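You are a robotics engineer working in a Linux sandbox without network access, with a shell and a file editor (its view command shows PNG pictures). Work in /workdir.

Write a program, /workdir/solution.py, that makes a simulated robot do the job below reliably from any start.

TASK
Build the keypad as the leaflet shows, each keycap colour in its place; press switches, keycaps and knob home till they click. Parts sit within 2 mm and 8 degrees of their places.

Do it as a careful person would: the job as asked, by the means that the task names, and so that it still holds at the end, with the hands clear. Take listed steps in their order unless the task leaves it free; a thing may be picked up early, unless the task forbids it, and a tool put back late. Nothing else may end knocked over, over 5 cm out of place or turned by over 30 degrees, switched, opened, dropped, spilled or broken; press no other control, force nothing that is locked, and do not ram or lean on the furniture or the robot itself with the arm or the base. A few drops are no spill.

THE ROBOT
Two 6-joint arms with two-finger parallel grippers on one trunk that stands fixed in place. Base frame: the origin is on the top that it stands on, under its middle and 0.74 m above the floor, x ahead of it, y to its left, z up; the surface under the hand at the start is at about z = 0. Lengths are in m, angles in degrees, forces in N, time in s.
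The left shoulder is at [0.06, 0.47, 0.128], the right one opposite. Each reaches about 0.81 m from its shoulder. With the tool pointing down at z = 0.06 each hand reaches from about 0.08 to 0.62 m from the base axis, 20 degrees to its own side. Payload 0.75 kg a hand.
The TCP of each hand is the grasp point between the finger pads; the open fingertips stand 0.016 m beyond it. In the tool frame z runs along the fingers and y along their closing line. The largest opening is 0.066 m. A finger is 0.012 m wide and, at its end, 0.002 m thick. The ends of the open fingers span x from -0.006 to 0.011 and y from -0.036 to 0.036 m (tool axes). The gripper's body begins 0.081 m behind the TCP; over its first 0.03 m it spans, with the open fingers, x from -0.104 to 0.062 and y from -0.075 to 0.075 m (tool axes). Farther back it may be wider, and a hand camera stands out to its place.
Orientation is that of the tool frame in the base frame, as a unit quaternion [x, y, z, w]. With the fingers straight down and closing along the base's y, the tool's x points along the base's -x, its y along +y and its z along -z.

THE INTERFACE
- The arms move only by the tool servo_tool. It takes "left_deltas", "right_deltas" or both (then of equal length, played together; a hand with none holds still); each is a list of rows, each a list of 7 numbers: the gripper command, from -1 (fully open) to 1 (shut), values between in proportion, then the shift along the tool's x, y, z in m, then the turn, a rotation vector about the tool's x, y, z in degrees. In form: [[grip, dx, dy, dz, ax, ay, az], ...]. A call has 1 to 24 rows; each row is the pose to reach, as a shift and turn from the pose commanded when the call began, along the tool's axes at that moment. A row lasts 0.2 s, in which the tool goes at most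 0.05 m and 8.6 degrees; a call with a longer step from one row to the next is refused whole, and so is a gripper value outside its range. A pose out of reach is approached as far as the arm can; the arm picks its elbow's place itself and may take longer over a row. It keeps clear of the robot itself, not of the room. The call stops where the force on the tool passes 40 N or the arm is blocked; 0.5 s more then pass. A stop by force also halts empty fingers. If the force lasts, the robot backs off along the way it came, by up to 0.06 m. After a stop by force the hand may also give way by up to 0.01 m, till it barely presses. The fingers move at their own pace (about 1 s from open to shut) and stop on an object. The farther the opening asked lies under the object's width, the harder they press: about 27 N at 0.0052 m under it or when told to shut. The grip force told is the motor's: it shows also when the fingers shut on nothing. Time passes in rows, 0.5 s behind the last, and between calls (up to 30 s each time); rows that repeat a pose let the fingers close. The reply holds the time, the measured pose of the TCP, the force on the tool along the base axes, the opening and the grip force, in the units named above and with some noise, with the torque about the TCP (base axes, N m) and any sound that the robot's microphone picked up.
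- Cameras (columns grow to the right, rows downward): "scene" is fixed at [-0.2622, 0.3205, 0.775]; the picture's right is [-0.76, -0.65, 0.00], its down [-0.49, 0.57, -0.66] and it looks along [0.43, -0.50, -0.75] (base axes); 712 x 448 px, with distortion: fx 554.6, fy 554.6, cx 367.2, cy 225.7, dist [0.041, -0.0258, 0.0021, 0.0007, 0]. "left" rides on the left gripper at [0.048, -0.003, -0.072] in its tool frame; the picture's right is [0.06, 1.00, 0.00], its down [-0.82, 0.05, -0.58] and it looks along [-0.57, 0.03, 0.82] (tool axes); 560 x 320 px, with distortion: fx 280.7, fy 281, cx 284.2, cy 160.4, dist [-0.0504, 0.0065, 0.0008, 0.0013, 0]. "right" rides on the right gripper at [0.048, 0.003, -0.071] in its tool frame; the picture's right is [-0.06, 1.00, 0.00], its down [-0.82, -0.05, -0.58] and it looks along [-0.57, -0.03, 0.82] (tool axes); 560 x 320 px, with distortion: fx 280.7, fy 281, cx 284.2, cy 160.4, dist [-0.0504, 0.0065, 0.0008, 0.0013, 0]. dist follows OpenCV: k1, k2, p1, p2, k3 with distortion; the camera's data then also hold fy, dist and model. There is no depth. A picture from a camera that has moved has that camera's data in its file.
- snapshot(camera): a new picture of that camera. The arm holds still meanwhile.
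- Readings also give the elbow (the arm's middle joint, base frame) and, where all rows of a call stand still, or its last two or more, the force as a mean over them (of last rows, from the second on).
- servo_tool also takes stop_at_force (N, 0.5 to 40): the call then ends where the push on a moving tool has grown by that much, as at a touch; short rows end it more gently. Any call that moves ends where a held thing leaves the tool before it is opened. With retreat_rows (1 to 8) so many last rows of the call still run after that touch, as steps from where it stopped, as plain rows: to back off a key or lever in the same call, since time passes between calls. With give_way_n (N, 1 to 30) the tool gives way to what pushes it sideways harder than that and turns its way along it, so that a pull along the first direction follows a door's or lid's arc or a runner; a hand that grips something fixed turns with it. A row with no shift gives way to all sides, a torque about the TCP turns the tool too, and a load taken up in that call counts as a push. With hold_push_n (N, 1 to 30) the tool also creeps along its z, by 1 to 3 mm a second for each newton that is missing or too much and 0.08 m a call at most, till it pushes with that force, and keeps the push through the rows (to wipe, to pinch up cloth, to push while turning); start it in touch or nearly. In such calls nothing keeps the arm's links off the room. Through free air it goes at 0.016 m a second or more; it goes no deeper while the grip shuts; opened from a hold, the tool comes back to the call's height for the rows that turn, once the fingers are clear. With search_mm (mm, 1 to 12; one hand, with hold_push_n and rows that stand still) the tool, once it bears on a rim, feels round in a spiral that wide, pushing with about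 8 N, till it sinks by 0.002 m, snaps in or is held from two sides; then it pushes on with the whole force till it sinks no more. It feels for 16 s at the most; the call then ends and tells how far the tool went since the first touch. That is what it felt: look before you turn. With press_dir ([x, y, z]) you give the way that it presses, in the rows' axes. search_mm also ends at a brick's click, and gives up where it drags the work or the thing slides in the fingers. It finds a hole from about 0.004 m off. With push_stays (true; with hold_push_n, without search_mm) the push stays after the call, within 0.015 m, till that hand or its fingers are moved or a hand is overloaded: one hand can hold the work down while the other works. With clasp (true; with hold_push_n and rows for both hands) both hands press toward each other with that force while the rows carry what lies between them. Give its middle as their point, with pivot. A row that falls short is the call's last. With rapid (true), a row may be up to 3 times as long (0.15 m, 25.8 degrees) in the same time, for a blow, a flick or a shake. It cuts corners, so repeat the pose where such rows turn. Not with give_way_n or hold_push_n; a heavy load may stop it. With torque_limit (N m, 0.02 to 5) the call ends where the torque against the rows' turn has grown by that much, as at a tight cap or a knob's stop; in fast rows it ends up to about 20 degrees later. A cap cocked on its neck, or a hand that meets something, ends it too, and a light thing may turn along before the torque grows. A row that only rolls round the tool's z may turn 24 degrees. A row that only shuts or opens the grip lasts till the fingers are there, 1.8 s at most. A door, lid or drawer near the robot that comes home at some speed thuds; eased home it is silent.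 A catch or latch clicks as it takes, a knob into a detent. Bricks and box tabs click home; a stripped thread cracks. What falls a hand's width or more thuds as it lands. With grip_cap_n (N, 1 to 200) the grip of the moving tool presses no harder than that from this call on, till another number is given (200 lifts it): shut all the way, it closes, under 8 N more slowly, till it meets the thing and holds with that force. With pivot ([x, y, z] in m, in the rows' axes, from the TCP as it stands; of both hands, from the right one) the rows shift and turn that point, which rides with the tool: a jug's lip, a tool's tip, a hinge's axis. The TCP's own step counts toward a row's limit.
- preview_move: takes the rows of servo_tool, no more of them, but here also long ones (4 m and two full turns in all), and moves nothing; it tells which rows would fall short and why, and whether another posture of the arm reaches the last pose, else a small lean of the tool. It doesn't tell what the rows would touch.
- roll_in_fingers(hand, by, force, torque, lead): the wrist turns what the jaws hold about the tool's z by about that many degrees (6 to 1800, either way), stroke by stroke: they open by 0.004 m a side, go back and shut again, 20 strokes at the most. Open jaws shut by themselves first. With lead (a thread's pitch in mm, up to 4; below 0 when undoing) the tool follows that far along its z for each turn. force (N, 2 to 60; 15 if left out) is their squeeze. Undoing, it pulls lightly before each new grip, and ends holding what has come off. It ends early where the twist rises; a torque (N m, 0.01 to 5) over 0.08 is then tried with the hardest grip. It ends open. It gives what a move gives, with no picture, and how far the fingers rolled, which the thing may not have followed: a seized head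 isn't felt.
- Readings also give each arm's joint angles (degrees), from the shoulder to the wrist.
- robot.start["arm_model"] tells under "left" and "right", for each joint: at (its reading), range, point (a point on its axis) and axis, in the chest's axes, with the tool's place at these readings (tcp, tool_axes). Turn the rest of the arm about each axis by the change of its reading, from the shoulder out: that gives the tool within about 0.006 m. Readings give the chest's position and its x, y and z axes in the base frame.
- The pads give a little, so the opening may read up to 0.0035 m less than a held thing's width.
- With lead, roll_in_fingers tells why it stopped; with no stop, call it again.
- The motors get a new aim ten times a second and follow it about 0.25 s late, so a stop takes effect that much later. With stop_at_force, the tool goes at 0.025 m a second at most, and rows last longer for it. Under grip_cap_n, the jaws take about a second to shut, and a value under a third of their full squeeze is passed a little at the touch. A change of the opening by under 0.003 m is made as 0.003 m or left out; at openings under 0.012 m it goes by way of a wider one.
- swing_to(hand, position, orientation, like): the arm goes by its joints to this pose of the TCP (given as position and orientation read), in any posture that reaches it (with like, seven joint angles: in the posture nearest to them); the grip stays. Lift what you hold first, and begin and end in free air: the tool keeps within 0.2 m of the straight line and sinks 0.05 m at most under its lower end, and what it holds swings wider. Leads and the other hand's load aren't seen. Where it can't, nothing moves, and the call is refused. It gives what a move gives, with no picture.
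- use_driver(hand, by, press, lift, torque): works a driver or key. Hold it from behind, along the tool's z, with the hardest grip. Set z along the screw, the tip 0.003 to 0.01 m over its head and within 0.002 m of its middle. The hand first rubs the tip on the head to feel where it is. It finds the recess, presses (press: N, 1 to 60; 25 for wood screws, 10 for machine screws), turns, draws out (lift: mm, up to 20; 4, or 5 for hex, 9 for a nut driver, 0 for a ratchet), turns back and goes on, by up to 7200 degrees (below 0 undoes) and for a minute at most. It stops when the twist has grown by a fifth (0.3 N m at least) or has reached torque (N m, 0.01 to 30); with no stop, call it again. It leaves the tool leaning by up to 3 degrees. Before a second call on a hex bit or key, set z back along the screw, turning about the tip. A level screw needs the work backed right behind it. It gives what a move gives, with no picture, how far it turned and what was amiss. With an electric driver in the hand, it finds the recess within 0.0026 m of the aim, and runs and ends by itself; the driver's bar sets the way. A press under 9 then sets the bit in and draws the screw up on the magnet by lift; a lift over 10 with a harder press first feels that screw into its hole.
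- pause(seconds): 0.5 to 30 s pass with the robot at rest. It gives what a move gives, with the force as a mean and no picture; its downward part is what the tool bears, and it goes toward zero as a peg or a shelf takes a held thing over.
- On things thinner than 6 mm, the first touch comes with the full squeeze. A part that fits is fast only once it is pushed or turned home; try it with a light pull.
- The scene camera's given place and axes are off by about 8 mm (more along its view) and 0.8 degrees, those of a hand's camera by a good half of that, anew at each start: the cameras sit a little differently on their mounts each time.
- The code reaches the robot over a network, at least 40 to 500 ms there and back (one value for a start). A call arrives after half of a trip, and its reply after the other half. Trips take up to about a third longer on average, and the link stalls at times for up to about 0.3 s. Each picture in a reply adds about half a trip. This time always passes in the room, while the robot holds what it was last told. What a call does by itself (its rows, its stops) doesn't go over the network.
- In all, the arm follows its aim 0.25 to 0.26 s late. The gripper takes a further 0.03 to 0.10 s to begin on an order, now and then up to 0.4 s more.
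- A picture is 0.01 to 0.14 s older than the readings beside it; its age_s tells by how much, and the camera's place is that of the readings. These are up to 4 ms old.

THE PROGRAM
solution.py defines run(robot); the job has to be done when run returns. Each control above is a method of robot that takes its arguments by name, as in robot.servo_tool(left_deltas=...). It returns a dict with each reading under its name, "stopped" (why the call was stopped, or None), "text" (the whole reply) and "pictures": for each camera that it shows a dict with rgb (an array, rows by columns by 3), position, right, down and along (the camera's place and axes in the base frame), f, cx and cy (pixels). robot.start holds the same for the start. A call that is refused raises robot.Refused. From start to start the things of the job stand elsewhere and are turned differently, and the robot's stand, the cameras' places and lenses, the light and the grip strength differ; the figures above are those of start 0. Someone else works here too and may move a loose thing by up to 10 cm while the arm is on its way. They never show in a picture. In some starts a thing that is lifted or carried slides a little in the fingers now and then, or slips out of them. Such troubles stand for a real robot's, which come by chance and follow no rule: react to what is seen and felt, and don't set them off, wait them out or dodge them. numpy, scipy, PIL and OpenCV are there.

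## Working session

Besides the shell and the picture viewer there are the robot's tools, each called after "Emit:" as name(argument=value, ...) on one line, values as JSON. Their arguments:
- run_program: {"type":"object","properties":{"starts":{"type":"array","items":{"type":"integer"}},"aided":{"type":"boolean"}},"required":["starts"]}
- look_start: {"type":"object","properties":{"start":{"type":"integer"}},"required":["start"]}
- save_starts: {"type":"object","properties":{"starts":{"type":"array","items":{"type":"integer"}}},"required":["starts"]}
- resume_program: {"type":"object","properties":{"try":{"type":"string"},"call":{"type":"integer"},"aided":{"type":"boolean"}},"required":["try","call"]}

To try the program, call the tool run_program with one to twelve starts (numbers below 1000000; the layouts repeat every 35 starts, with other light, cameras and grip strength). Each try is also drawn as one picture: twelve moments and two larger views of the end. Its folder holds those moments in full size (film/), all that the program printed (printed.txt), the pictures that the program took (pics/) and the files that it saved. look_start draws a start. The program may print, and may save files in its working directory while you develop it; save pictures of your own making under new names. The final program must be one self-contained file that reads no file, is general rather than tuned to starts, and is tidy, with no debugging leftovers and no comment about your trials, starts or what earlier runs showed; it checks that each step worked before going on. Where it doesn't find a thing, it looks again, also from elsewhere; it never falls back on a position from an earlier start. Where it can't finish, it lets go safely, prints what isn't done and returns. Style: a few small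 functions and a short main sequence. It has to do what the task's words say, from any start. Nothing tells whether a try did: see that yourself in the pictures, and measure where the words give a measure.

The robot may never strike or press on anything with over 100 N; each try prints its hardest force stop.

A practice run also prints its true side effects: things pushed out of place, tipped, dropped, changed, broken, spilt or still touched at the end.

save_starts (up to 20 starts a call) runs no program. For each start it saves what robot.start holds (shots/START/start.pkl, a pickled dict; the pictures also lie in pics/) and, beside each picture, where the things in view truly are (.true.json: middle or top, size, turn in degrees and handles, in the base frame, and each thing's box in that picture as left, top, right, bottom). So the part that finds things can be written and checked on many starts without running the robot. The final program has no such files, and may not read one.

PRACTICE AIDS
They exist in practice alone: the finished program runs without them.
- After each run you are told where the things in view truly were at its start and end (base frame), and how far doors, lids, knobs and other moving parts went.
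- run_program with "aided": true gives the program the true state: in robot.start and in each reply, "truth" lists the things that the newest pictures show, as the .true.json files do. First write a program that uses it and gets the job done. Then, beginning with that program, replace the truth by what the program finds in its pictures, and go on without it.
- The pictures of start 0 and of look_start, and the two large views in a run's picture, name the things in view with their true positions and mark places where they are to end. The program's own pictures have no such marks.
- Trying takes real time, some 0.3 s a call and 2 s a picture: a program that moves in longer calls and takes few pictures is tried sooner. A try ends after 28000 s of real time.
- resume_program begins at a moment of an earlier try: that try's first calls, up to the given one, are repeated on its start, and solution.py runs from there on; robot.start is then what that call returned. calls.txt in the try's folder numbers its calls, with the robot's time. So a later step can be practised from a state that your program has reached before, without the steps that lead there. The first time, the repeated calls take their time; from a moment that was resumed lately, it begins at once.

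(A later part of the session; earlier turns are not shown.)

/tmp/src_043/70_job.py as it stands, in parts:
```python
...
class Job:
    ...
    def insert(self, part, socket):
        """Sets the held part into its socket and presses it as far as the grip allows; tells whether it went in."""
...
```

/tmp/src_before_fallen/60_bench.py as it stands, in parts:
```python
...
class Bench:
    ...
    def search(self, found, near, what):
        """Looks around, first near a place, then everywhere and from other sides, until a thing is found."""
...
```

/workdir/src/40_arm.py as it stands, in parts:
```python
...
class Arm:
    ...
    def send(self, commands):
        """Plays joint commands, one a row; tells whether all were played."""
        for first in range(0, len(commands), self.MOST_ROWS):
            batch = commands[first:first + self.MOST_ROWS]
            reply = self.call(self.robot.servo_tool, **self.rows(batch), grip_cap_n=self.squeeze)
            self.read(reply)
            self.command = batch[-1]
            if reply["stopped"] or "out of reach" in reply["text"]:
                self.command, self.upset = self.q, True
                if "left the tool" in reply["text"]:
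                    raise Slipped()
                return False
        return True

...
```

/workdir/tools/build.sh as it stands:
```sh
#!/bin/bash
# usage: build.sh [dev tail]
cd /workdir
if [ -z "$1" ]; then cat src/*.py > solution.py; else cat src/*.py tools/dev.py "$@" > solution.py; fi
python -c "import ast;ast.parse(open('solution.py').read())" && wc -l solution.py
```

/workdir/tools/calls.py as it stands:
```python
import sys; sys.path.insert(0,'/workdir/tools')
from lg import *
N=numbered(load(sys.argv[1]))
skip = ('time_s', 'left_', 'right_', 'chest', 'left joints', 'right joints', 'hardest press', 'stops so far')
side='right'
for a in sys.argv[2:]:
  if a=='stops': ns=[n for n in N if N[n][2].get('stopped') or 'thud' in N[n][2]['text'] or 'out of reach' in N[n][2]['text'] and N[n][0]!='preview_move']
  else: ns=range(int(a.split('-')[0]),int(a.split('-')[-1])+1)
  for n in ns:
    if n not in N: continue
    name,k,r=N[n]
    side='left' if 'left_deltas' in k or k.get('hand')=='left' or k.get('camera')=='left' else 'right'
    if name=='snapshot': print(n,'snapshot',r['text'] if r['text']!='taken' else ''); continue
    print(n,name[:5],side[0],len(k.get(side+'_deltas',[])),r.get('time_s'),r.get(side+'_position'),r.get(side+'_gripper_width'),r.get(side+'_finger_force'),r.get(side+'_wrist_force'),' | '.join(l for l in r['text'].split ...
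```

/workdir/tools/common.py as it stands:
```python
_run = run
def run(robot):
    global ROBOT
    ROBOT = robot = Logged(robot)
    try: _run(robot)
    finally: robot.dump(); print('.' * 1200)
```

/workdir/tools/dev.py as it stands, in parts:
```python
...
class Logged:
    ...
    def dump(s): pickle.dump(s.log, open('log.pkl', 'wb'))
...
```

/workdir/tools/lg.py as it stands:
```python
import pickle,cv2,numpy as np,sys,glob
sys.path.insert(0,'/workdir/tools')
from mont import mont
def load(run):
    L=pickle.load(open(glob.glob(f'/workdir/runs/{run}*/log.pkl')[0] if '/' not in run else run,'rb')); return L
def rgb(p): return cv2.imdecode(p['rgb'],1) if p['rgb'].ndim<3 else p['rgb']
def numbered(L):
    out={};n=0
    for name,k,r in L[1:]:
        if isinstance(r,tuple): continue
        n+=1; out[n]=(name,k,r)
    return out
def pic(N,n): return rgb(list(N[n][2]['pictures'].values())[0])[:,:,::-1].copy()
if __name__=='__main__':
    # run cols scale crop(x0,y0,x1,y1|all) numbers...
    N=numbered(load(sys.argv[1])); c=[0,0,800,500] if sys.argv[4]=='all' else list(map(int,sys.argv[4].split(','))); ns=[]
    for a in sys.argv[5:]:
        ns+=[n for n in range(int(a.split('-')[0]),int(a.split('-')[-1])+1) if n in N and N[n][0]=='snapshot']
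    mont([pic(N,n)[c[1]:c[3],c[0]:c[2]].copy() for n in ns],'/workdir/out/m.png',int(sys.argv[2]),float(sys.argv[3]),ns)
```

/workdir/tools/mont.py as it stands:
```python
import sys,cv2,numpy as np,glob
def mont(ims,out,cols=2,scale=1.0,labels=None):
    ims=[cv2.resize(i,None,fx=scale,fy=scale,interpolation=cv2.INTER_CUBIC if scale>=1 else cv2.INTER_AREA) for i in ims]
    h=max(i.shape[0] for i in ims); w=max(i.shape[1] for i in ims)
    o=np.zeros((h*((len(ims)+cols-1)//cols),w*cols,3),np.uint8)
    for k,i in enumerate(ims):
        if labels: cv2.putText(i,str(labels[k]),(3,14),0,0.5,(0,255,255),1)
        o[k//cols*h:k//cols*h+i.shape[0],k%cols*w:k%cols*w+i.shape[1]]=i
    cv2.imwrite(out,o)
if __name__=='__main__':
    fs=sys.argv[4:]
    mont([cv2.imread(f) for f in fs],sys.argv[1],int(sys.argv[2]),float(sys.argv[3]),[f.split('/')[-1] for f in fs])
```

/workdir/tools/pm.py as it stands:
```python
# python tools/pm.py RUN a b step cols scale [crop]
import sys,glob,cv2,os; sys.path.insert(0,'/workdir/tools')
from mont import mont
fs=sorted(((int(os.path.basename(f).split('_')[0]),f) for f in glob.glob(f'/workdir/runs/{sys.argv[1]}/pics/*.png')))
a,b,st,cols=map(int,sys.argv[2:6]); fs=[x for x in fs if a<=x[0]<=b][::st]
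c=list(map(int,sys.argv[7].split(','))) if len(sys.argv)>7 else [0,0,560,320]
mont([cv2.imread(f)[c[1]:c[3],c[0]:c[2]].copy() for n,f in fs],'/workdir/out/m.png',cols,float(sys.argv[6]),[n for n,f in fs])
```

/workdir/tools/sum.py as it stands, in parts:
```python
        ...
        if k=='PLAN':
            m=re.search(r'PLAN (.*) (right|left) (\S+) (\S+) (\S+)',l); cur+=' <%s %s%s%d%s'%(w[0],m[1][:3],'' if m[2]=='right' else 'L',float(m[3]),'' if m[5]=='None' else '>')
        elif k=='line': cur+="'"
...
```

```bash
cd /workdir && python - <<'E'
import json,numpy as np
for n in (900,902,909,928,931,933,939,946,951,974):
    j=json.load(open(f'runs/045_start181/pics/{n}_right.json'))
    print(n,{k:j[k] for k in j if k in('position','along','right','age_s','time_s')})
E
sed -n 845,912p runs/045_start181/calls.txt | awk '{printf "%s %s %s; ",$1,$2,substr($4,1,4)}'; echo; sed -n '/^ 248 .*PLAN/,/^ 318 .*SEATED/p' runs/046_start181/printed.txt | cut -c1-130; python tools/calls.py 046_start181 274-318 | cut -c1-200; python tools/pm.py 045_start181 939 951 1 3 1.1
```

```text
900 {'position': [0.431, 0.0597, 0.1459], 'right': [0.9901, -0.119, -0.0754], 'along': [-0.1037, -0.2545, -0.9615], 'age_s': 0.039}
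902 {'position': [0.4319, 0.0604, 0.1387], 'right': [0.9891, -0.1304, -0.0687], 'along': [-0.0994, -0.2463, -0.9641], 'age_s': 0.049}
909 {'position': [0.4319, 0.0603, 0.1284], 'right': [0.9887, -0.1335, -0.0689], 'along': [-0.1012, -0.2539, -0.9619], 'age_s': 0.028}
928 {'position': [0.3548, -0.3257, 0.1295], 'right': [-0.6919, 0.7207, -0.0435], 'along': [0.0894, 0.0258, -0.9957], 'age_s': 0.053}
931 {'position': [0.3944, 0.0432, 0.1459], 'right': [-0.1344, -0.9906, -0.028], 'along': [-0.1201, 0.0444, -0.9917], 'age_s': 0.023}
933 {'position': [0.3957, 0.0437, 0.1376], 'right': [-0.1462, -0.9889, -0.023], 'along': [-0.1162, 0.0403, -0.9924], 'age_s': 0.044}
939 {'position': [0.3963, 0.0447, 0.1307], 'right': [-0.1492, -0.9884, -0.0278], 'along': [-0.1083, 0.0442, -0.9931], 'age_s': 0.045}
946 {'position': [0.4168, 0.0286, 0.1227], 'right': [-0.2668, -0.9546, -0.1325], 'along': [-0.3382, 0.2216, -0.9146], 'age_s': 0.03}
951 {'position': [0.4165, 0.0283, 0.166], 'right': [-0.2779, -0.9458, -0.168], 'along': [-0.3232, 0.2568, -0.9108], 'age_s': 0.034}
974 {'position': [0.0972, -0.2695, 0.1428], 'right': [0.0567, 0.9908, -0.1234], 'along': [0.1456, -0.1305, -0.9807], 'age_s': 0.052}
845 1370.9 serv; 846 1372.7 serv; 847 1375.5 serv; 848 1375.8 snap; 849 1378.3 serv; 850 1380.0 serv; 851 1381.9 serv; 852 1383.7 serv; 853 1384.7 serv; 854 1385.8 serv; 855 1387.6 serv; 856 1388.5 prev; 857 1394.1 serv; 858 1395.7 serv; 859 1396.0 snap; 860 1398.1 serv; 861 1398.4 snap; 862 1400.6 serv; 863 1402.8 serv; 864 1403.8 serv; 865 1405.8 serv; 866 1407.4 serv; 867 1407.7 snap; 868 1408.2 prev; 869 1413.6 serv; 870 1413.9 snap; 871 1416.0 serv; 872 1416.3 snap; 873 1418.2 serv; 874 1421.4 serv; 875 1423.1 serv; 876 1425.6 serv; 877 1428.4 serv; 878 1428.7 snap; 879 1431.4 serv; 880 1433.4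 serv; 881 1435.1 serv; 882 1436.7 serv; 883 1438.2 serv; 884 1439.6 serv; 885 1439.9 snap; 886 1441.5 serv; 887 1442.7 serv; 888 1444.4 serv; 889 1444.7 snap; 890 1446.5 serv; 891 1450.0 serv; 892 1452.4 serv; 893 1454.0 serv; 894 1455.6 serv; 895 1457.2 serv; 896 1459.2 serv; 897 1460.8 serv; 898 1463.0 serv; 899 1465.0 serv; 900 1470.3 serv; 901 1472.0 serv; 902 1474.2 serv; 903 1477.0 serv; 904 1478.4 serv; 905 1480.0 serv; 906 1481.5 serv; 907 1483.4 serv; 908 1484.7 swin; 909 1485.1 prev; 910 1490.7 serv; 911 1494.1 serv; 912 1494.4 snap; 
 248  423.2 PLAN switch right -22.00 1.72 None 0.00
 252  432.1 confirm 0.94 [ 0.17  0.1  -0.26] switch
 254  434.9 confirm 1.00 [-0.    0.21  0.04] switch
 256  439.6 line [-0.13  0.33 -1.56]
 258  443.1 line [0.13 0.48 1.07]
 260  446.1 grasp [0.09 0.42 0.25] rpy [-0.06 -0.23  0.11] 15.20
 262  447.7 hold 0.93 [-0.39 -0.05  0.52] rpy [0.03 0.16 0.13] 15.20
 266  456.0 hold 1.00 [-0.3  -0.05  0.43] rpy [0.03 0.19 0.18] 15.20
 266  456.0 case [380.31  35.14  -0.07] rpy [ -0.07  -0.06 178.24]
 268  458.6 hold 0.98 [-0.28 -0.05  0.4 ] rpy [0.02 0.2  0.21] 14.40
 268  458.6 case [380.11  34.99  -0.07] rpy [ -0.07  -0.06 178.24]
 270  462.7 line [-0.02  0.06  0.74]
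 272  465.4 hold 0.97 [-0.21 -0.04  0.61] rpy [0.02 0.39 0.22] 14.40
 272  465.4 case [380.22  35.07  -0.06] rpy [ -0.07  -0.06 178.24]
 272  465.4 down [-4.09  1.03 17.67] [4.5 4.8 4.9] 0 True
 275  468.8 hold 0.93 [-0.21 -0.03  0.79] rpy [0.01 0.52 0.21] 14.40
 275  468.8 case [380.32  35.03  -0.06] rpy [ -0.07  -0.06 178.24]
 277  473.6 line [-0.18 -0.36 -4.32]
 279  476.4 hold 1.00 [-0.22 -0.02  0.8 ] rpy [0.01 0.73 0.22] 14.40
 279  476.4 case [380.09  34.9   -0.06] rpy [ -0.07  -0.06 178.28]
 279  476.4 down [ 0.01  0.04 15.32] [-13.2 -16.1  -1.2] 0 True
 280  479.4   push 8 [3.8 8.1 6.5] True
 281  481.2   push 13 [10.8 16.9 14. ] True
 282  483.0   push 18 [ 1.7  9.  13.2] True
 283  484.8   push 23 [ 5.  12.8 15.8] True
 284  486.2   push 28 [ 0.1 -0.5 -0.4] False
 285  487.5 pressed 0
 286  487.5 hold 0.78 [-0.4   0.06  0.85] rpy [0.03 0.86 0.2 ] 14.40
 286  487.5 case [380.14  34.64  -0.06] rpy [ -0.07  -0.06 178.  ]
 286  487.5 after [ 0.64  0.57 14.93] True
 289  492.3 first 0
 290  492.3 case [380.17  34.63  -0.06] rpy [ -0.07  -0.06 177.79]
 293  502.7 line [ 1.25  2.61 19.29]
 295  509.5 line [0.25 1.7  9.49]
 297  513.6 line [ 0.09 -0.09 10.12]
 299  519.2   push 8 [7.4 9.7 5. ] True
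 300  521.1   push 13 [1.3 2.7 5.5] True
 301  523.3   push 18 [ 2.4  6.8 11.1] True
 302  524.9 tapped 0 [-19.07   5.     3.09] rpy [-2.04 -4.45 -1.63]
 306  529.0 case [380.22  34.66  -0.06] rpy [ -0.07  -0.06 177.59]
 308  534.8 line [-0.29  1.21 -0.42]
 310  538.4 line [ 0.4  -1.11  2.36]
 312  541.6 line [-1.75 -1.81 -0.82]
 314  545.1 line [ 0.02 -1.04  0.52]
 317  549.8 pulled 15.20 0.00 False
 318  551.1 SEATED switch 0
274 servo r 4 468.8 [0.4216, 0.0385, 0.0456] 0.0144 26.6 [-1.9, -1.6, -6.8] 
275 snapshot 
276 servo r 3 470.9 [0.424, 0.0399, 0.051] 0.0144 26.9 [-16.9, -20.4, -1.4] 
277 servo r 10 473.6 [0.4225, 0.0387, 0.0363] 0.0144 27.1 [6.1, 6.4, 2.8] 
278 servo r 10 476.4 [0.4226, 0.0387, 0.0354] 0.0144 27.2 [-13.2, -16.1, -1.2] 
279 snapshot 
280 servo r 7 479.4 [0.4224, 0.0388, 0.0349] 0.0144 26.6 [3.8, 8.1, 6.5] 
281 servo r 5 481.2 [0.4222, 0.0387, 0.0344] 0.0144 27.4 [10.8, 16.9, 14.0] 
282 servo r 5 483.0 [0.4219, 0.0387, 0.0346] 0.0144 27.2 [1.7, 9.0, 13.2] 
283 servo r 5 484.8 [0.4215, 0.0382, 0.0347] 0.0144 27.0 [5.0, 12.8, 15.8] 
284 servo r 5 486.2 [0.4216, 0.0381, 0.035] 0.0144 27.2 [0.1, -0.5, -0.4] stopped in row 4 (right hand): the force on the tool passed its limit at 40 N (the readings are from after the stop); the comm
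285 servo r 3 487.5 [0.4217, 0.038, 0.0352] 0.0144 26.9 [10.0, 13.1, -5.2] 
286 snapshot 
287 servo r 1 489.4 [0.422, 0.0384, 0.0376] 0.0144 27.0 [-1.7, -4.0, -5.9] 
288 servo r 1 490.5 [0.4217, 0.0398, 0.04] 0.0207 0.2 [-2.8, -2.6, -6.8] 
289 servo r 5 492.3 [0.4209, 0.039, 0.078] 0.0207 0.0 [1.6, 3.4, -7.3] 
290 snapshot 
291 servo r 1 494.6 [0.4209, 0.039, 0.0797] 0.0 20.9 [0.4, 0.6, -6.4] 
292 servo r 10 497.4 [0.4237, 0.0429, 0.0749] 0.0 21.3 [-13.6, -17.7, -1.6] 
293 servo r 23 502.7 [0.4245, 0.0435, 0.0651] 0.0 21.5 [-6.8, -8.6, 0.0] 
294 servo r 6 504.7 [0.4262, 0.0424, 0.0715] 0.0 21.0 [-14.4, -17.9, -4.5] 
295 servo r 20 509.5 [0.4235, 0.0427, 0.0555] 0.0 21.5 [-5.2, -6.5, 2.5] 
296 servo r 4 511.1 [0.4242, 0.0421, 0.0555] 0.0 21.2 [1.9, 2.7, 4.7] 
297 servo r 9 513.6 [0.4235, 0.041, 0.0562] 0.0 20.7 [20.4, 24.5, 0.3] 
298 servo r 10 516.5 [0.4237, 0.0408, 0.0465] 0.0 21.2 [1.3, 3.1, -3.9] 
299 servo r 9 519.2 [0.4247, 0.0361, 0.0434] 0.0 21.0 [7.4, 9.7, 5.0] 
300 servo r 6 521.1 [0.4267, 0.0295, 0.0389] 0.0 21.2 [1.3, 2.7, 5.5] 
301 servo r 7 523.3 [0.4269, 0.0251, 0.0345] 0.0 21.3 [2.4, 6.8, 11.1] 
302 servo r 4 524.9 [0.4277, 0.0236, 0.0351] 0.0 21.1 [5.9, 6.7, -0.3] 
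303 servo r 1 526.0 [0.4277, 0.024, 0.0368] 0.0 20.9 [-8.2, -10.3, -4.0] 
304 servo r 4 527.6 [0.4273, 0.0239, 0.0566] 0.0 21.3 [0.3, 0.8, -6.9] 
305 servo r 1 529.0 [0.4277, 0.024, 0.0604] 0.0211 0.0 [13.8, 18.8, -1.0] 
306 snapshot 
307 servo r 9 532.2 [0.4237, 0.0387, 0.0451] 0.0211 0.0 [3.8, 6.0, 4.4] 
308 servo r 9 534.8 [0.4231, 0.0395, 0.0349] 0.0211 0.0 [2.1, 4.8, 3.9] 
309 servo r 4 536.4 [0.423, 0.0382, 0.0408] 0.0211 0.1 [10.1, 12.7, -4.0] 
310 servo r 6 538.4 [0.4236, 0.0372, 0.0376] 0.0211 0.0 [-3.4, -3.6, -6.1] 
311 servo r 3 539.8 [0.423, 0.0379, 0.0389] 0.0211 0.0 [-16.3, -19.8, -1.6] 
312 servo r 5 541.6 [0.4217, 0.0367, 0.0346] 0.0207 0.0 [-7.0, -8.1, 4.4] 
313 servo r 4 543.2 [0.4226, 0.0372, 0.0362] 0.0211 0.0 [-18.0, -21.2, -2.3] 
314 servo r 4 545.1 [0.4233, 0.0373, 0.0359] 0.0211 0.1 [19.7, 22.8, -1.6] 
315 servo r 2 546.2 [0.4234, 0.0377, 0.0363] 0.0211 0.1 [0.7, 0.9, -1.5] 
316 servo r 1 547.6 [0.4232, 0.0379, 0.0366] 0.0152 3.2 [1.9, 2.4, 0.1] 
317 servo r 13 549.8 [0.4236, 0.0374, 0.049] 0.0 5.8 [4.5, 5.7, 2.0] stopped in row 7 (right hand): the held thing left the tool; the commanded pose is now the measured one
318 servo r 1 551.1 [0.4235, 0.0373, 0.0487] 0.0211 0.0 [2.6, 4.1, 2.7] 
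```

View /workdir/out/m.png

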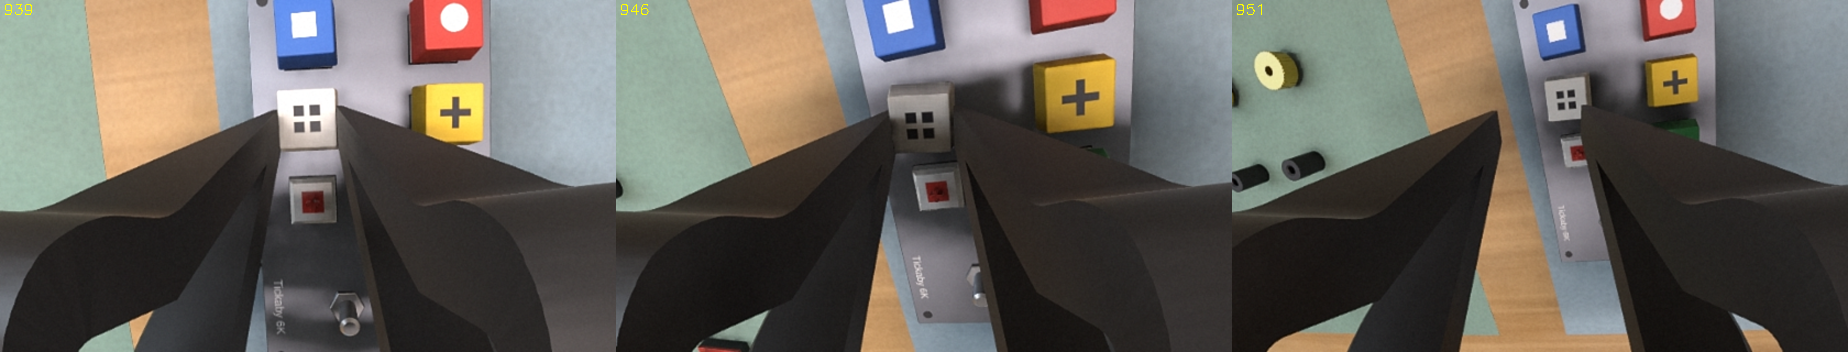

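```bash
cd /workdir && grep -H "SEATED.* 0$" runs/0[34]*/printed.txt | cut -c1-100; grep -c "pulled" runs/0[34]*/printed.txt | grep -v ":0" | tr '\n' ' '; echo; cat tools/lg.py; cat > solution.py <<'E'
def run(robot):
    print(robot.start["text"])
E
```

```text
runs/035_start12/printed.txt:1464 2674.5 SEATED switch 0
runs/035_start12/printed.txt:1764 3149.2 SEATED red keycap 0
runs/035_start12/printed.txt:2201 3725.1 SEATED knob 0
runs/035_start29/printed.txt: 502  608.9 SEATED switch 0
runs/035_start29/printed.txt: 647  843.2 SEATED switch 0
runs/035_start29/printed.txt: 929 1302.0 SEATED switch 0
runs/035_start29/printed.txt:1042 1478.4 SEATED switch 0
runs/035_start29/printed.txt:1196 1722.2 SEATED yellow keycap 0
runs/035_start29/printed.txt:1971 2873.1 SEATED knob 0
runs/035_start30/printed.txt: 260  315.0 SEATED switch 0
runs/035_start30/printed.txt: 395  463.9 SEATED switch 0
runs/035_start30/printed.txt: 457  531.8 SEATED switch 0
runs/035_start30/printed.txt: 658  785.8 SEATED green keycap 0
runs/035_start30/printed.txt: 757  888.3 SEATED white keycap 0
runs/035_start30/printed.txt: 961 1106.2 SEATED knob 0
runs/035_start31/printed.txt:1869 3043.5 SEATED red keycap 0
runs/035_start31/printed.txt:2155 3471.6 SEATED purple keycap 0
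runs/035_start31/printed.txt:2196 3535.3 SEATED knob 0
runs/036_start12/printed.txt: 406  581.2 SEATED switch 0
runs/036_start12/printed.txt: 754 1091.3 SEATED green keycap 0
runs/036_start12/printed.txt: 796 1155.8 SEATED blue keycap 0
runs/036_start31/printed.txt: 143  215.7 SEATED switch 0
runs/036_start31/printed.txt: 361  547.0 SEATED switch 0
runs/036_start31/printed.txt: 653  986.8 SEATED green keycap 0
runs/036_start31/printed.txt:1206 1813.0 SEATED purple keycap 0
runs/036_start4/printed.txt: 315  451.6 SEATED switch 0
runs/036_start4/printed.txt: 350  503.1 SEATED switch 0
runs/036_start4/printed.txt: 449  664.4 SEATED switch 0
runs/036_start4/printed.txt: 670  994.8 SEATED yellow keycap 0
runs/036_start4/printed.txt: 709 1055.5 SEATED green keycap 0
runs/036_start4/printed.txt: 860 1277.2 SEATED white keycap 0
runs/037_start37/printed.txt: 309  419.5 SEATED switch 0
runs/037_start37/printed.txt: 559  762.0 SEATED knob 0
runs/037_start44/printed.txt: 508  661.1 SEATED knob 0
runs/037_start49/printed.txt: 488  672.8 SEATED switch 0
runs/037_start49/printed.txt: 751 1033.3 SEATED knob 0
runs/037_start60/printed.txt: 225  344.9 SEATED switch 0
runs/037_start60/printed.txt: 627  983.1 SEATED knob 0
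runs/037_start61/printed.txt: 310  420.4 SEATED switch 0
runs/037_start61/printed.txt: 417  568.0 SEATED green keycap 0
runs/038_start29/printed.txt: 107  176.8 SEATED switch 0
runs/038_start29/printed.txt:1092 1666.5 SEATED knob 0
runs/038_start49/printed.txt: 320  435.7 SEATED switch 0
runs/046_start181/printed.txt: 318  551.1 SEATED switch 0
runs/030_start23/printed.txt:1 runs/032_start20/printed.txt:1 runs/035_start12/printed.txt:1 runs/035_start29/printed.txt:2 runs/035_start30/printed.txt:1 runs/035_start31/printed.txt:1 runs/036_start12/printed.txt:5 runs/036_start31/printed.txt:4 runs/036_start4/printed.txt:5 runs/038_start49/printed.txt:1 runs/040_start76/printed.txt:1 runs/040_start88/printed.txt:1 runs/041_start99/printed.txt:1 runs/044_start146/printed.txt:2 runs/046_start181/printed.txt:3 runs/046_start216/printed.txt:2 
import pickle,cv2,numpy as np,sys,glob
sys.path.insert(0,'/workdir/tools')
from mont import mont
def load(run):
    L=pickle.load(open(glob.glob(f'/workdir/runs/{run}*/log.pkl')[0] if '/' not in run else run,'rb')); return L
def rgb(p): return cv2.imdecode(p['rgb'],1) if p['rgb'].ndim<3 else p['rgb']
def numbered(L):
    out={};n=0
    for name,k,r in L[1:]:
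        if isinstance(r,tuple): continue
        n+=1; out[n]=(name,k,r)
    return out
def pic(N,n): return rgb(list(N[n][2]['pictures'].values())[0])[:,:,::-1].copy()
if __name__=='__main__':
    # run cols scale crop(x0,y0,x1,y1|all) numbers...
    N=numbered(load(sys.argv[1])); c=[0,0,800,500] if sys.argv[4]=='all' else list(map(int,sys.argv[4].split(','))); ns=[]
    for a in sys.argv[5:]:
        ns+=[n for n in range(int(a.split('-')[0]),int(a.split('-')[-1])+1) if n in N and N[n][0]=='snapshot']
    mont([pic(N,n)[c[1]:c[3],c[0]:c[2]].copy() for n in ns],'/workdir/out/m.png',int(sys.argv[2]),float(sys.argv[3]),ns)
```

Emit:
resume_program(try="045_start181", call=883)

```text
start 181: the program ran to its end; ended at 1438 s after 0 calls; force stops 4, the hardest at 40 N; side effects: kp white is still touched; picture: runs/047_start181/film.png
truly, at the start (base frame, m): keypad case middle [0.374, 0.036, 0.016], turned 178.0 degrees; key switch middle [0.175, -0.205, 0.008], turned -177.0 degrees; red keycap middle [0.333, -0.422, 0.005], turned 144.0 degrees; key switch middle [0.216, -0.094, 0.008], turned -8.0 degrees; yellow keycap middle [0.33, -0.236, 0.005], turned -22.0 degrees; key switch middle [0.261, -0.127, 0.008], turned 159.0 degrees; green keycap middle [0.291, -0.337, 0.005], turned -22.0 degrees; key switch middle [0.323, -0.046, 0.008], turned -23.0 degrees; blue keycap middle [0.218, -0.487, 0.005], turned 40.0 degrees; key switch middle [0.345, -0.101, 0.008], turned -102.0 degrees; white keycap middle [0.351, -0.332, 0.005], turned 140.0 degrees; key switch middle [0.188, -0.059, 0.008], turned 42.0 degrees; purple keycap middle [0.094, -0.278, 0.005], turned -178.0 degrees; volume knob middle [0.292, -0.174, 0.008], turned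 -109.0 degrees; keypad leaflet middle [0.577, -0.251, 0.133], turned -94.0 degrees; red power module middle [0.273, 0.21, 0.008], turned -96.0 degrees
truly, at the end (base frame, m): keypad case middle [0.374, 0.035, 0.016], turned 178.0 degrees; red keycap middle [0.419, 0.013, 0.03], turned -1.0 degrees; yellow keycap middle [0.394, 0.014, 0.03], turned 87.0 degrees; key switch middle [0.421, 0.053, 0.021], turned -2.0 degrees; green keycap middle [0.369, 0.015, 0.03], turned 87.0 degrees; key switch middle [0.371, 0.055, 0.021], turned -92.0 degrees; blue keycap middle [0.421, 0.053, 0.03], turned -91.0 degrees; key switch middle [0.369, 0.015, 0.021], turned 88.0 degrees; white keycap middle [0.395, 0.053, 0.03], turned -98.0 degrees; purple keycap middle [0.094, -0.278, 0.005], turned -178.0 degrees; volume knob middle [0.292, -0.174, 0.008], turned -109.0 degrees; blue timer module middle [0.333, 0.21, 0.006], turned -82.0 degrees; black sleeve middle [0.388, 0.23, 0.01], turned 90.0 degrees; brass thumb nut middle [0.445, 0.22, 0.007], turned -90.0 degrees; clock base middle [0.303, 0.46, 0.024], turned -90.0 degrees; red power module middle [0.273, 0.21, 0.008], turned -96.0 degrees
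time_s: 1438.2
left_position: [0.3321, 0.445, 0.1984]
left_orientation: [0.023, 0.999, 0.036, -0.008]
left_wrist_force: [-0.8, 0.4, 0.6]
left_mean force: [0.36, 0.05, -0.01]
left_torque: [0.0, 0.01, -0.02]
left_gripper_width: 0.0211
left_finger_force: 0.1
left_joint angles: [8.1, -15.0, 0.0, 111.8, -4.0, 84.6, 5.9]
left_elbow: [0.0399, 0.4729, 0.433]
right_position: [0.3895, 0.0462, 0.0423]
right_orientation: [0.986, -0.112, 0.118, -0.046]
right_wrist_force: [5.9, 9.8, 1.1]
right_mean force: [21.1, 24.51, 22.36]
right_torque: [-0.1, 0.15, 0.08]
right_gripper_width: 0.0166
right_finger_force: 25.1
right_joint angles: [60.8, 53.7, 0.0, 40.4, -10.8, 75.8, -104.6]
right_elbow: [0.1951, -0.228, 0.2569]
right joints allow a turn about the tool's z of: [280.0, -70.0]
chest position: [0.0, 0.0, 0.1281]
chest axes: [[1.0, 0.0, 0.0], [0.0, 1.0, 0.0], [0.0, 0.0, 1.0]]
heard: pop
stops so far: 4, the hardest at 40 N
stopped in row 4 (right hand): the force on the tool passed its limit at 40 N (the readings are from after the stop); the commanded pose is now the measured one
```

```bash
cd /workdir && tools/build.sh tools/common.py && ls -d runs/04[0-6]*/log.pkl | wc -l && cat > /tmp/st.py <<'E'
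import sys,glob,re,pickle; sys.path.insert(0,'/workdir/tools')
from lg import *
from scipy.spatial.transform import Rotation as R
rows=[]; seats=[]
for f in sorted(glob.glob('/workdir/runs/0[34]*/log.pkl')):
    run=f.split('/')[-2]
    if run<'039' or run[:3] in('043',): continue
    N=numbered(load(f)); side='right'; tilt=0; cur=None; seat=None
    for l in open(f.replace('log.pkl','printed.txt')):
        w=l.split()
        if len(w)<3 or not w[0].isdigit(): continue
        n=int(w[0]); k=w[2]
        if k=='PLAN':
            m=re.search(r'PLAN (.*) (right|left) (\S+) (\S+) (\S+)',l); side=m[2]; tilt=float(m[3]); 
            seat=dict(run=run,n=n,name=m[1],side=side,tilt=tilt,cost=float(m[4]),rest=m[5]!='None',d=0,lines=0,ok=0,q=None,tap=0,stop=0); seats.append(seat)
        if k=='down' and seat:
            seat['d']+=1; seat['q']=N[n-1][2][side+'_joint angles']
        if k=='first' and seat:
            seat['ok']=int(w[3])>0
            if seat['q'] is None: seat['q']=N[n-1][2][side+'_joint angles']
        if k=='push':
            if w[3]=='8':
                m=n-1
                while N[m][0]!='servo_tool': m-=1
                cur=dict(run=run,n=n,tilt=tilt,side=side,start=N[m][2],steps=[]); rows.append(cur)
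            cur['steps'].append(N[n][2]); 
out=[]
for c in rows:
    s=c['side']; q0=np.array(c['start'][s+'_joint angles']); last=c['steps'][-1]; q1=np.array(last[s+'_joint angles'])
    turn=np.degrees((R.from_quat(c['start'][s+'_orientation']).inv()*R.from_quat(last[s+'_orientation'])).magnitude())
    out.append((turn,len(c['steps']),c['tilt'],q0[3],q0[4],bool(last['stopped']),'snap' in last['text'],c['run'],c['n'],(q1-q0).round(1)))
pickle.dump((out,seats),open('/tmp/st.pkl','wb'))
print(len(out))
for k in range(1,6):
    t=np.array([o[0] for o in out if o[1]==k]); print('steps',k,len(t),'turn median %.1f p90 %.1f max %.1f'%(np.median(t),np.percentile(t,90),t.max()),'snap',sum(o[6] for o in out if o[1]==k),'stops',sum(o[5] for o in out if o[1]==k))
for o in sorted(out,key=lambda o:-o[0])[:14]: print('%.1f'%o[0],*o[1:])
print('by elbow')
S=[s for s in seats if s['q'] is not None and not s['rest']]
for lo,hi in((0,38),(38,44),(44,50),(50,60),(60,75),(75,100),(100,130),(130,180)):
    T=[s for s in S if lo<=s['q'][3]<hi]
    if T: print(lo,hi,len(T),'click while held %.2f'%np.mean([s['ok'] for s in T]),'downs %.2f'%np.mean([max(s['d'],1) for s in T]),'tilt %.0f'%np.mean([s['tilt'] for s in T]), 'stops',sum(o[5] for o in out if lo<=o[3]<hi))
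print('by tilt')
for t in sorted({round(s['tilt']) for s in S}):
    T=[s for s in S if round(s['tilt'])==t]
    if len(T)>3: print(t,len(T),'click %.2f'%np.mean([s['ok'] for s in T]),'downs %.2f'%np.mean([max(s['d'],1) for s in T]),'elbow %.0f'%np.mean([s['q'][3] for s in T]))
E
python /tmp/st.py
```

```text
2164 solution.py
40Traceback (most recent call last):
  File "/tmp/st.py", line 20, in <module>
    if seat['q'] is None: seat['q']=N[n-1][2][side+'_joint angles']
                                    ~~~~~~~~~^^^^^^^^^^^^^^^^^^^^^^
KeyError: 'right_joint angles'
```

```bash
cd /workdir && sed -i "s/N\[n-1\]\[2\]\[side+'_joint angles'\]/J(N,n,side)/g" /tmp/st.py && sed -i "s/^rows=\[\]; seats=\[\]/rows=[]; seats=[]\ndef J(N,n,side):\n    while N[n][0]!='servo_tool': n-=1\n    return N[n][2][side+'_joint angles']/" /tmp/st.py && python /tmp/st.py; ls runs | sed 's/_.*//' | uniq -c | tail -12 | tr '\n' ' '; ls runs/*/log.pkl | sed 's/_.*//' | uniq -c | tr '\n' ' '
```

```text
543
steps 1 183 turn median 0.2 p90 0.7 max 2.1 snap 183 stops 0
steps 2 205 turn median 0.3 p90 1.5 max 5.5 snap 199 stops 0
steps 3 88 turn median 0.8 p90 4.4 max 6.9 snap 66 stops 3
steps 4 29 turn median 1.4 p90 8.8 max 10.0 snap 14 stops 0
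steps 5 38 turn median 1.7 p90 7.5 max 9.5 snap 7 stops 3
10.0 4 -22.0 37.6 -18.9 False False 046_start181 662 [-3.2 -0.5  0.   0.   9.5 -0.5 -0.6]
9.9 4 -29.0 39.2 18.3 False True 040_start70 643 [ 1.4 -1.5  0.   2.1 -8.6  2.  -1.5]
9.9 4 -22.0 29.4 -14.6 False False 044_start146 636 [-1.2 -0.5  0.   2.8  9.1  1.2  0.3]
9.5 5 -22.0 28.6 -14.1 False False 040_start76 708 [-2.9 -2.8  0.   4.8  9.1 -2.7  0.2]
9.1 5 -22.0 40.9 13.7 True False 044_start146 454 [ 2.1 -2.5  0.   4.2 -8.7 -1.3 -0.2]
8.6 5 0.0 138.9 -42.3 False True 040_start74 677 [0.1 0.6 0.  1.  5.3 1.  3.3]
8.5 4 -29.0 89.7 24.0 False False 044_start154 252 [ 3.  -1.2  0.   0.  -6.3 -1.7  0. ]
7.6 5 -22.0 45.5 15.2 True False 046_start181 280 [ 2.2 -0.3  0.  -0.3 -7.7  0.2  1.2]
7.4 5 -22.0 17.3 -10.4 False False 046_start181 680 [-1.6 -1.9  0.   3.4  7.5 -0.8 -1.2]
7.4 4 -22.0 97.4 19.9 False False 041_start102 596 [ 2.   0.1  0.   0.3 -6.2 -2.3  0.2]
6.9 3 -29.0 49.1 23.0 False False 040_start70 626 [ 1.4  0.2  0.   0.  -7.1  0.6  1.2]
6.9 3 -29.0 49.6 23.7 False True 044_start140 652 [ 1.4 -0.4  0.   1.4 -6.4 -0.9 -0.2]
6.8 3 -22.0 39.7 -19.2 False False 040_start76 695 [-1.9 -0.5  0.   0.2  6.2 -0.4  0.2]
6.5 3 -22.0 38.8 -19.3 False False 044_start146 623 [-2.  -0.9  0.   1.   5.8 -1.1  0.5]
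by elbow
0 38 1 click while held 0.00 downs 2.00 tilt -22 stops 0
38 44 23 click while held 0.83 downs 1.30 tilt -17 stops 1
44 50 22 click while held 0.68 downs 1.73 tilt -19 stops 3
50 60 34 click while held 0.85 downs 1.85 tilt -11 stops 0
60 75 37 click while held 0.86 downs 1.22 tilt -8 stops 0
75 100 134 click while held 0.93 downs 1.08 tilt -5 stops 0
100 130 177 click while held 0.94 downs 1.18 tilt -5 stops 2
130 180 99 click while held 0.87 downs 1.16 tilt -9 stops 0
by tilt
-35 14 click 0.64 downs 1.50 elbow 99
-29 26 click 0.81 downs 1.27 elbow 90
-22 49 click 0.76 downs 1.41 elbow 93
-15 58 click 0.79 downs 1.29 elbow 88
-8 112 click 0.96 downs 1.28 elbow 89
0 261 click 0.93 downs 1.13 elbow 106
      3 036      10 037       2 038       1 039      12 040      12 041      12 042       1 043      12 044      12 045       4 046       1 047       1 runs/004       1 runs/005       1 runs/006       2 runs/010       4 runs/011       3 runs/014       3 runs/015       4 runs/016       4 runs/017       6 runs/020       8 runs/023       6 runs/027       6 runs/030       4 runs/031       4 runs/032       6 runs/034       4 runs/035       3 runs/036      10 runs/037       2 runs/038       1 runs/039      12 runs/040      11 runs/041       1 runs/043      12 runs/044       4 runs/046 
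```

```bash
cd /workdir && ls src && cat tools/ed.py && cat > /tmp/cl.py <<'E'
import sys,glob,re,collections; sys.path.insert(0,'/workdir/tools')
from lg import *
C=collections.Counter(); words=collections.Counter(); sw=collections.Counter()
for f in sorted(glob.glob('/workdir/runs/04*/log.pkl')):
    L=load(f); s=p=0
    for name,k,r in L[1:]:
        if isinstance(r,tuple): sw[name+' refused']+=1; continue
        if name=='swing_to': sw['swing']+=1
        for h in re.findall(r'heard: (.*)',r['text']): words[name+':'+h]+=1; s+=h.count('snap'); p+=h.count('pop')
    C[(s,p)]+=1
    if (s,p)!=(13,0): print(f,s,p)
print(C,words,sw)
E
python /tmp/cl.py; grep -n "def press\b" -A14 src/*.py | cut -c1-150; grep -n "def press_home" -A16 src/*.py | cut -c1-170; grep -n "def spot_in_socket" -A22 src/*.py | cut -c1-200;  grep -n "def line_up" -A14 src/*.py | cut -c1-170; grep -n "def fit_part" -A50 src/*.py | cut -c1-170
```

```text
10_kin.py
20_shapes.py
30_vision.py
40_arm.py
50_room.py
55_finding.py
57_fallen.py
60_bench.py
70_job.py
def sub(f,a,b):
    s=open('/workdir/src/'+f).read(); assert s.count(a)==1,(f,a,s.count(a)); open('/workdir/src/'+f,'w').write(s.replace(a,b))
def between(f,a,b,new):
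    s=open('/workdir/src/'+f).read(); i=s.index(a); j=s.index(b,i) if b else len(s); open('/workdir/src/'+f,'w').write(s[:i]+new+s[j:])
/workdir/runs/040_start76/log.pkl 14 1
/workdir/runs/043_start119/log.pkl 2 0
/workdir/runs/044_start140/log.pkl 15 2
/workdir/runs/044_start150/log.pkl 14 1
/workdir/runs/046_start181/log.pkl 12 0
Counter({(13, 0): 35, (14, 1): 2, (2, 0): 1, (15, 2): 1, (12, 0): 1}) Counter({'servo_tool:snap': 512, 'servo_tool:pop': 4, 'servo_tool:thud': 1}) Counter({'swing': 131})
src/40_arm.py:215:    def press(self, way):
src/40_arm.py-216-        """Pushes straight down ever harder, until a click, the force's limit, or a place well beyond the way."""
src/40_arm.py-217-        lowest = self.tool()[2, 3] - way - 2 * MM
src/40_arm.py-218-        for force in (8, 13, 18, 23, 28):
src/40_arm.py-219-            rows = self.steps(self.command, self.pushing(self.q, force), 0.004)
src/40_arm.py-220-            played = self.send(rows + rows[-1:] * 2)
src/40_arm.py-221-            note("  push", force, self.force, played)
src/40_arm.py-222-            if not played or self.ear.clicks > 0 or np.linalg.norm(self.force) > 31 or self.tool()[2, 3] < lowest:
src/40_arm.py-223-                break
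src/40_arm.py-224-        self.relax()
src/40_arm.py-225-
src/40_arm.py-226-    def set_opening(self, width):
src/40_arm.py-227-        self.grip = float(np.clip(1 - 2 * width / OPENING, -1, 1))
src/40_arm.py-228-
src/40_arm.py-229-    def open_to(self, width):
src/70_job.py:359:    def press_home(self, part, grip, xy, socket):
src/70_job.py-360-        """Sees to it that a part in its socket is fast, by its click or a pull. A loose one stays in the hand."""
src/70_job.py-361-        note("first", self.ear.clicks)
src/70_job.py-362-        if not self.clicked():
src/70_job.py-363-            self.tap(part, grip, socket)
src/70_job.py-364-        if not self.clicked():
src/70_job.py-365-            if self.comes_away(part, grip, socket):
src/70_job.py-366-                return
src/70_job.py-367-            grip.arm.open_to(opening(part.kind, SNUG))
src/70_job.py-368-        self.bench.parts.remove(part)
src/70_job.py-369-        self.bench.set_seated([*self.bench.seated, (part, xy)])
src/70_job.py-370-        note("SEATED", part.name, self.ear.clicks)
src/70_job.py-371-
src/70_job.py-372-    def seat(self, part, xy, turn):
src/70_job.py-373-        """Puts the held part in and presses it home."""
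src/70_job.py-374-        arm, socket = part.holder, self.socket(xy, turn)
src/70_job.py-375-        if self.insert(part, socket):
src/60_bench.py:307:    def spot_in_socket(self, name, xy):
src/60_bench.py-308-        """The part of that name that has dropped into a socket, straight, askew or wedged; None if there is none."""
src/60_bench.py-309-        def socket():
src/60_bench.py-310-            return self.case.place() @ in_case(xy, kind_of(name).entered)
src/60_bench.py-311-
src/60_bench.py-312-        self.parts = [part for part in self.parts if distance_between(part.place(), socket()) > 0.012]
src/60_bench.py-313-        self.turn_to(socket()[:2, 3])
src/60_bench.py-314-        shots = []
src/60_bench.py-315-        for turn in (0, 2):
src/60_bench.py-316-            shots.append(shot := self.look_at_case(self.look_aslant(socket(), 0.15, turn)))
src/60_bench.py-317-            straight = fit_at(shot, shape_of(name), socket(), spread(0.3, 2, 1.5, 2))
src/60_bench.py-318-            askew = fit_at(shot, shape_of(name), socket(), spread(2, 3, 15, 15), tries=60)
src/60_bench.py-319-            note("SOCKET", *[(round(fit.support, 2), fit.matched, part_name(shot, fit.view, kind_of(name)), fit.twist / np.repeat([MM, DEG], 3)) for fit in (straight, askew)])
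src/60_bench.py-320-            if self.ear.clicks > 0 or looks_like(shot, straight, name) and straight.support > askew.support - 0.07:
src/60_bench.py-321-                return Part(self.estimate, name, socket(), np.inf)
src/60_bench.py-322-            if looks_like(shot, askew, name):
src/60_bench.py-323-                middle = apply(shot.camera() @ askew.view, (0, 0, kind_of(name).body / 2 * MM))
src/60_bench.py-324-                return Fallen(self.estimate, name, *self.examine(name, middle)[1:])
src/60_bench.py-325-        return self.spot_wedged(shots)
src/60_bench.py-326-
src/60_bench.py-327-    def survey(self):
src/60_bench.py-328-        """Looks over the whole bench: for the case, which calibrates the arm, then for the leaflet and the parts."""
src/60_bench.py-329-        self.park(self.arms[1])
src/70_job.py:209:    def line_up(self, arm, goal, within, weights=(1, 1, 0)):
src/70_job.py-210-        """Comes down to goal(0) until the fingertips land that near to it; gives how much too high they are."""
src/70_job.py-211-        lead = np.zeros(3)
src/70_job.py-212-        for attempt in range(6):
src/70_job.py-213-            if not (arm.move(pose(lead) @ goal(5.5 * MM), 0.004) and arm.move(pose(lead) @ goal(0), 0.0015)):
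src/70_job.py-214-                raise Blocked()
src/70_job.py-215-            miss = apply(arm.tool(), TIPS) - apply(goal(0), TIPS)
src/70_job.py-216-            note("line", miss / MM)
src/70_job.py-217-            if np.linalg.norm(miss * weights) < within * (1 + 0.15 * attempt):
src/70_job.py-218-                break
src/70_job.py-219-            lead -= 0.2 * miss * weights
src/70_job.py-220-        return miss[2]
src/70_job.py-221-
src/70_job.py-222-    def pick(self, part, grip, choice):
src/70_job.py-223-        bench, arm, width = self.bench, grip.arm, opening(part.kind, choice.play, choice.skew)
src/70_job.py:456:    def fit_part(self, name, xy):
src/70_job.py-457-        """One step of the leaflet, begun anew wherever something is not as expected."""
src/70_job.py-458-        bench, straight, steps = self.bench, True, self.bench.open_steps()
src/70_job.py-459-        self.planner.failures.clear()
src/70_job.py-460-        bench.dismissed.clear()
src/70_job.py-461-        self.ear.clicks = 0
src/70_job.py-462-        self.known = np.clip(len(bench.candidates(name)) + (self.step_in_doubt == (name, xy)), 1, bench.wanted(name))
src/70_job.py-463-        for _ in range(22):
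src/70_job.py-464-            try:
src/70_job.py-465-                self.attempt(name, xy, straight)
src/70_job.py-466-                if bench.open_steps() != steps:
src/70_job.py-467-                    return
src/70_job.py-468-                straight = not bench.held()
src/70_job.py-469-            except Lost as lost:
src/70_job.py-470-                note("LOST", getattr(lost.thing, "name", "case"))
src/70_job.py-471-                bench.forget(lost.thing)
src/70_job.py-472-                straight = True
src/70_job.py-473-            except Slipped:
src/70_job.py-474-                note("SLIPPED", bench.held() and bench.held().name, bench.arm.tool())
src/70_job.py-475-                self.last_seen, straight = bench.arm.tool()[:2, 3], True
src/70_job.py-476-                if bench.held():
src/70_job.py-477-                    bench.forget(bench.held())
src/70_job.py-478-            except Blocked:
src/70_job.py-479-                note("BLOCKED")
src/70_job.py-480-                continue
src/70_job.py-481-        raise Stuck("the " + name + " would not go in")
src/70_job.py-482-
src/70_job.py-483-    def withdraw(self):
src/70_job.py-484-        """Puts down whatever is still in the hand, and takes the hand clear of the bench."""
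src/70_job.py-485-        part = self.bench.held()
src/70_job.py-486-        if part:
src/70_job.py-487-            with suppress(*MISHAPS):
src/70_job.py-488-                self.put_down(part, self.planner.rest_for(part))
src/70_job.py-489-        with suppress(*MISHAPS):
src/70_job.py-490-            self.bench.park(self.bench.arm)
src/70_job.py-491-
src/70_job.py-492-
src/70_job.py-493-def run(robot):
src/70_job.py-494-    job = Job(robot)
src/70_job.py-495-    try:
src/70_job.py-496-        job.bench.survey()
src/70_job.py-497-        while steps := job.bench.open_steps():
src/70_job.py-498-            job.fit_part(*steps[0])
src/70_job.py-499-    except MISHAPS as reason:
src/70_job.py-500-        print("Stopped:", repr(reason), "- not done:", ", ".join(name for name, _ in job.bench.open_steps()))
src/70_job.py-501-    job.withdraw()
```

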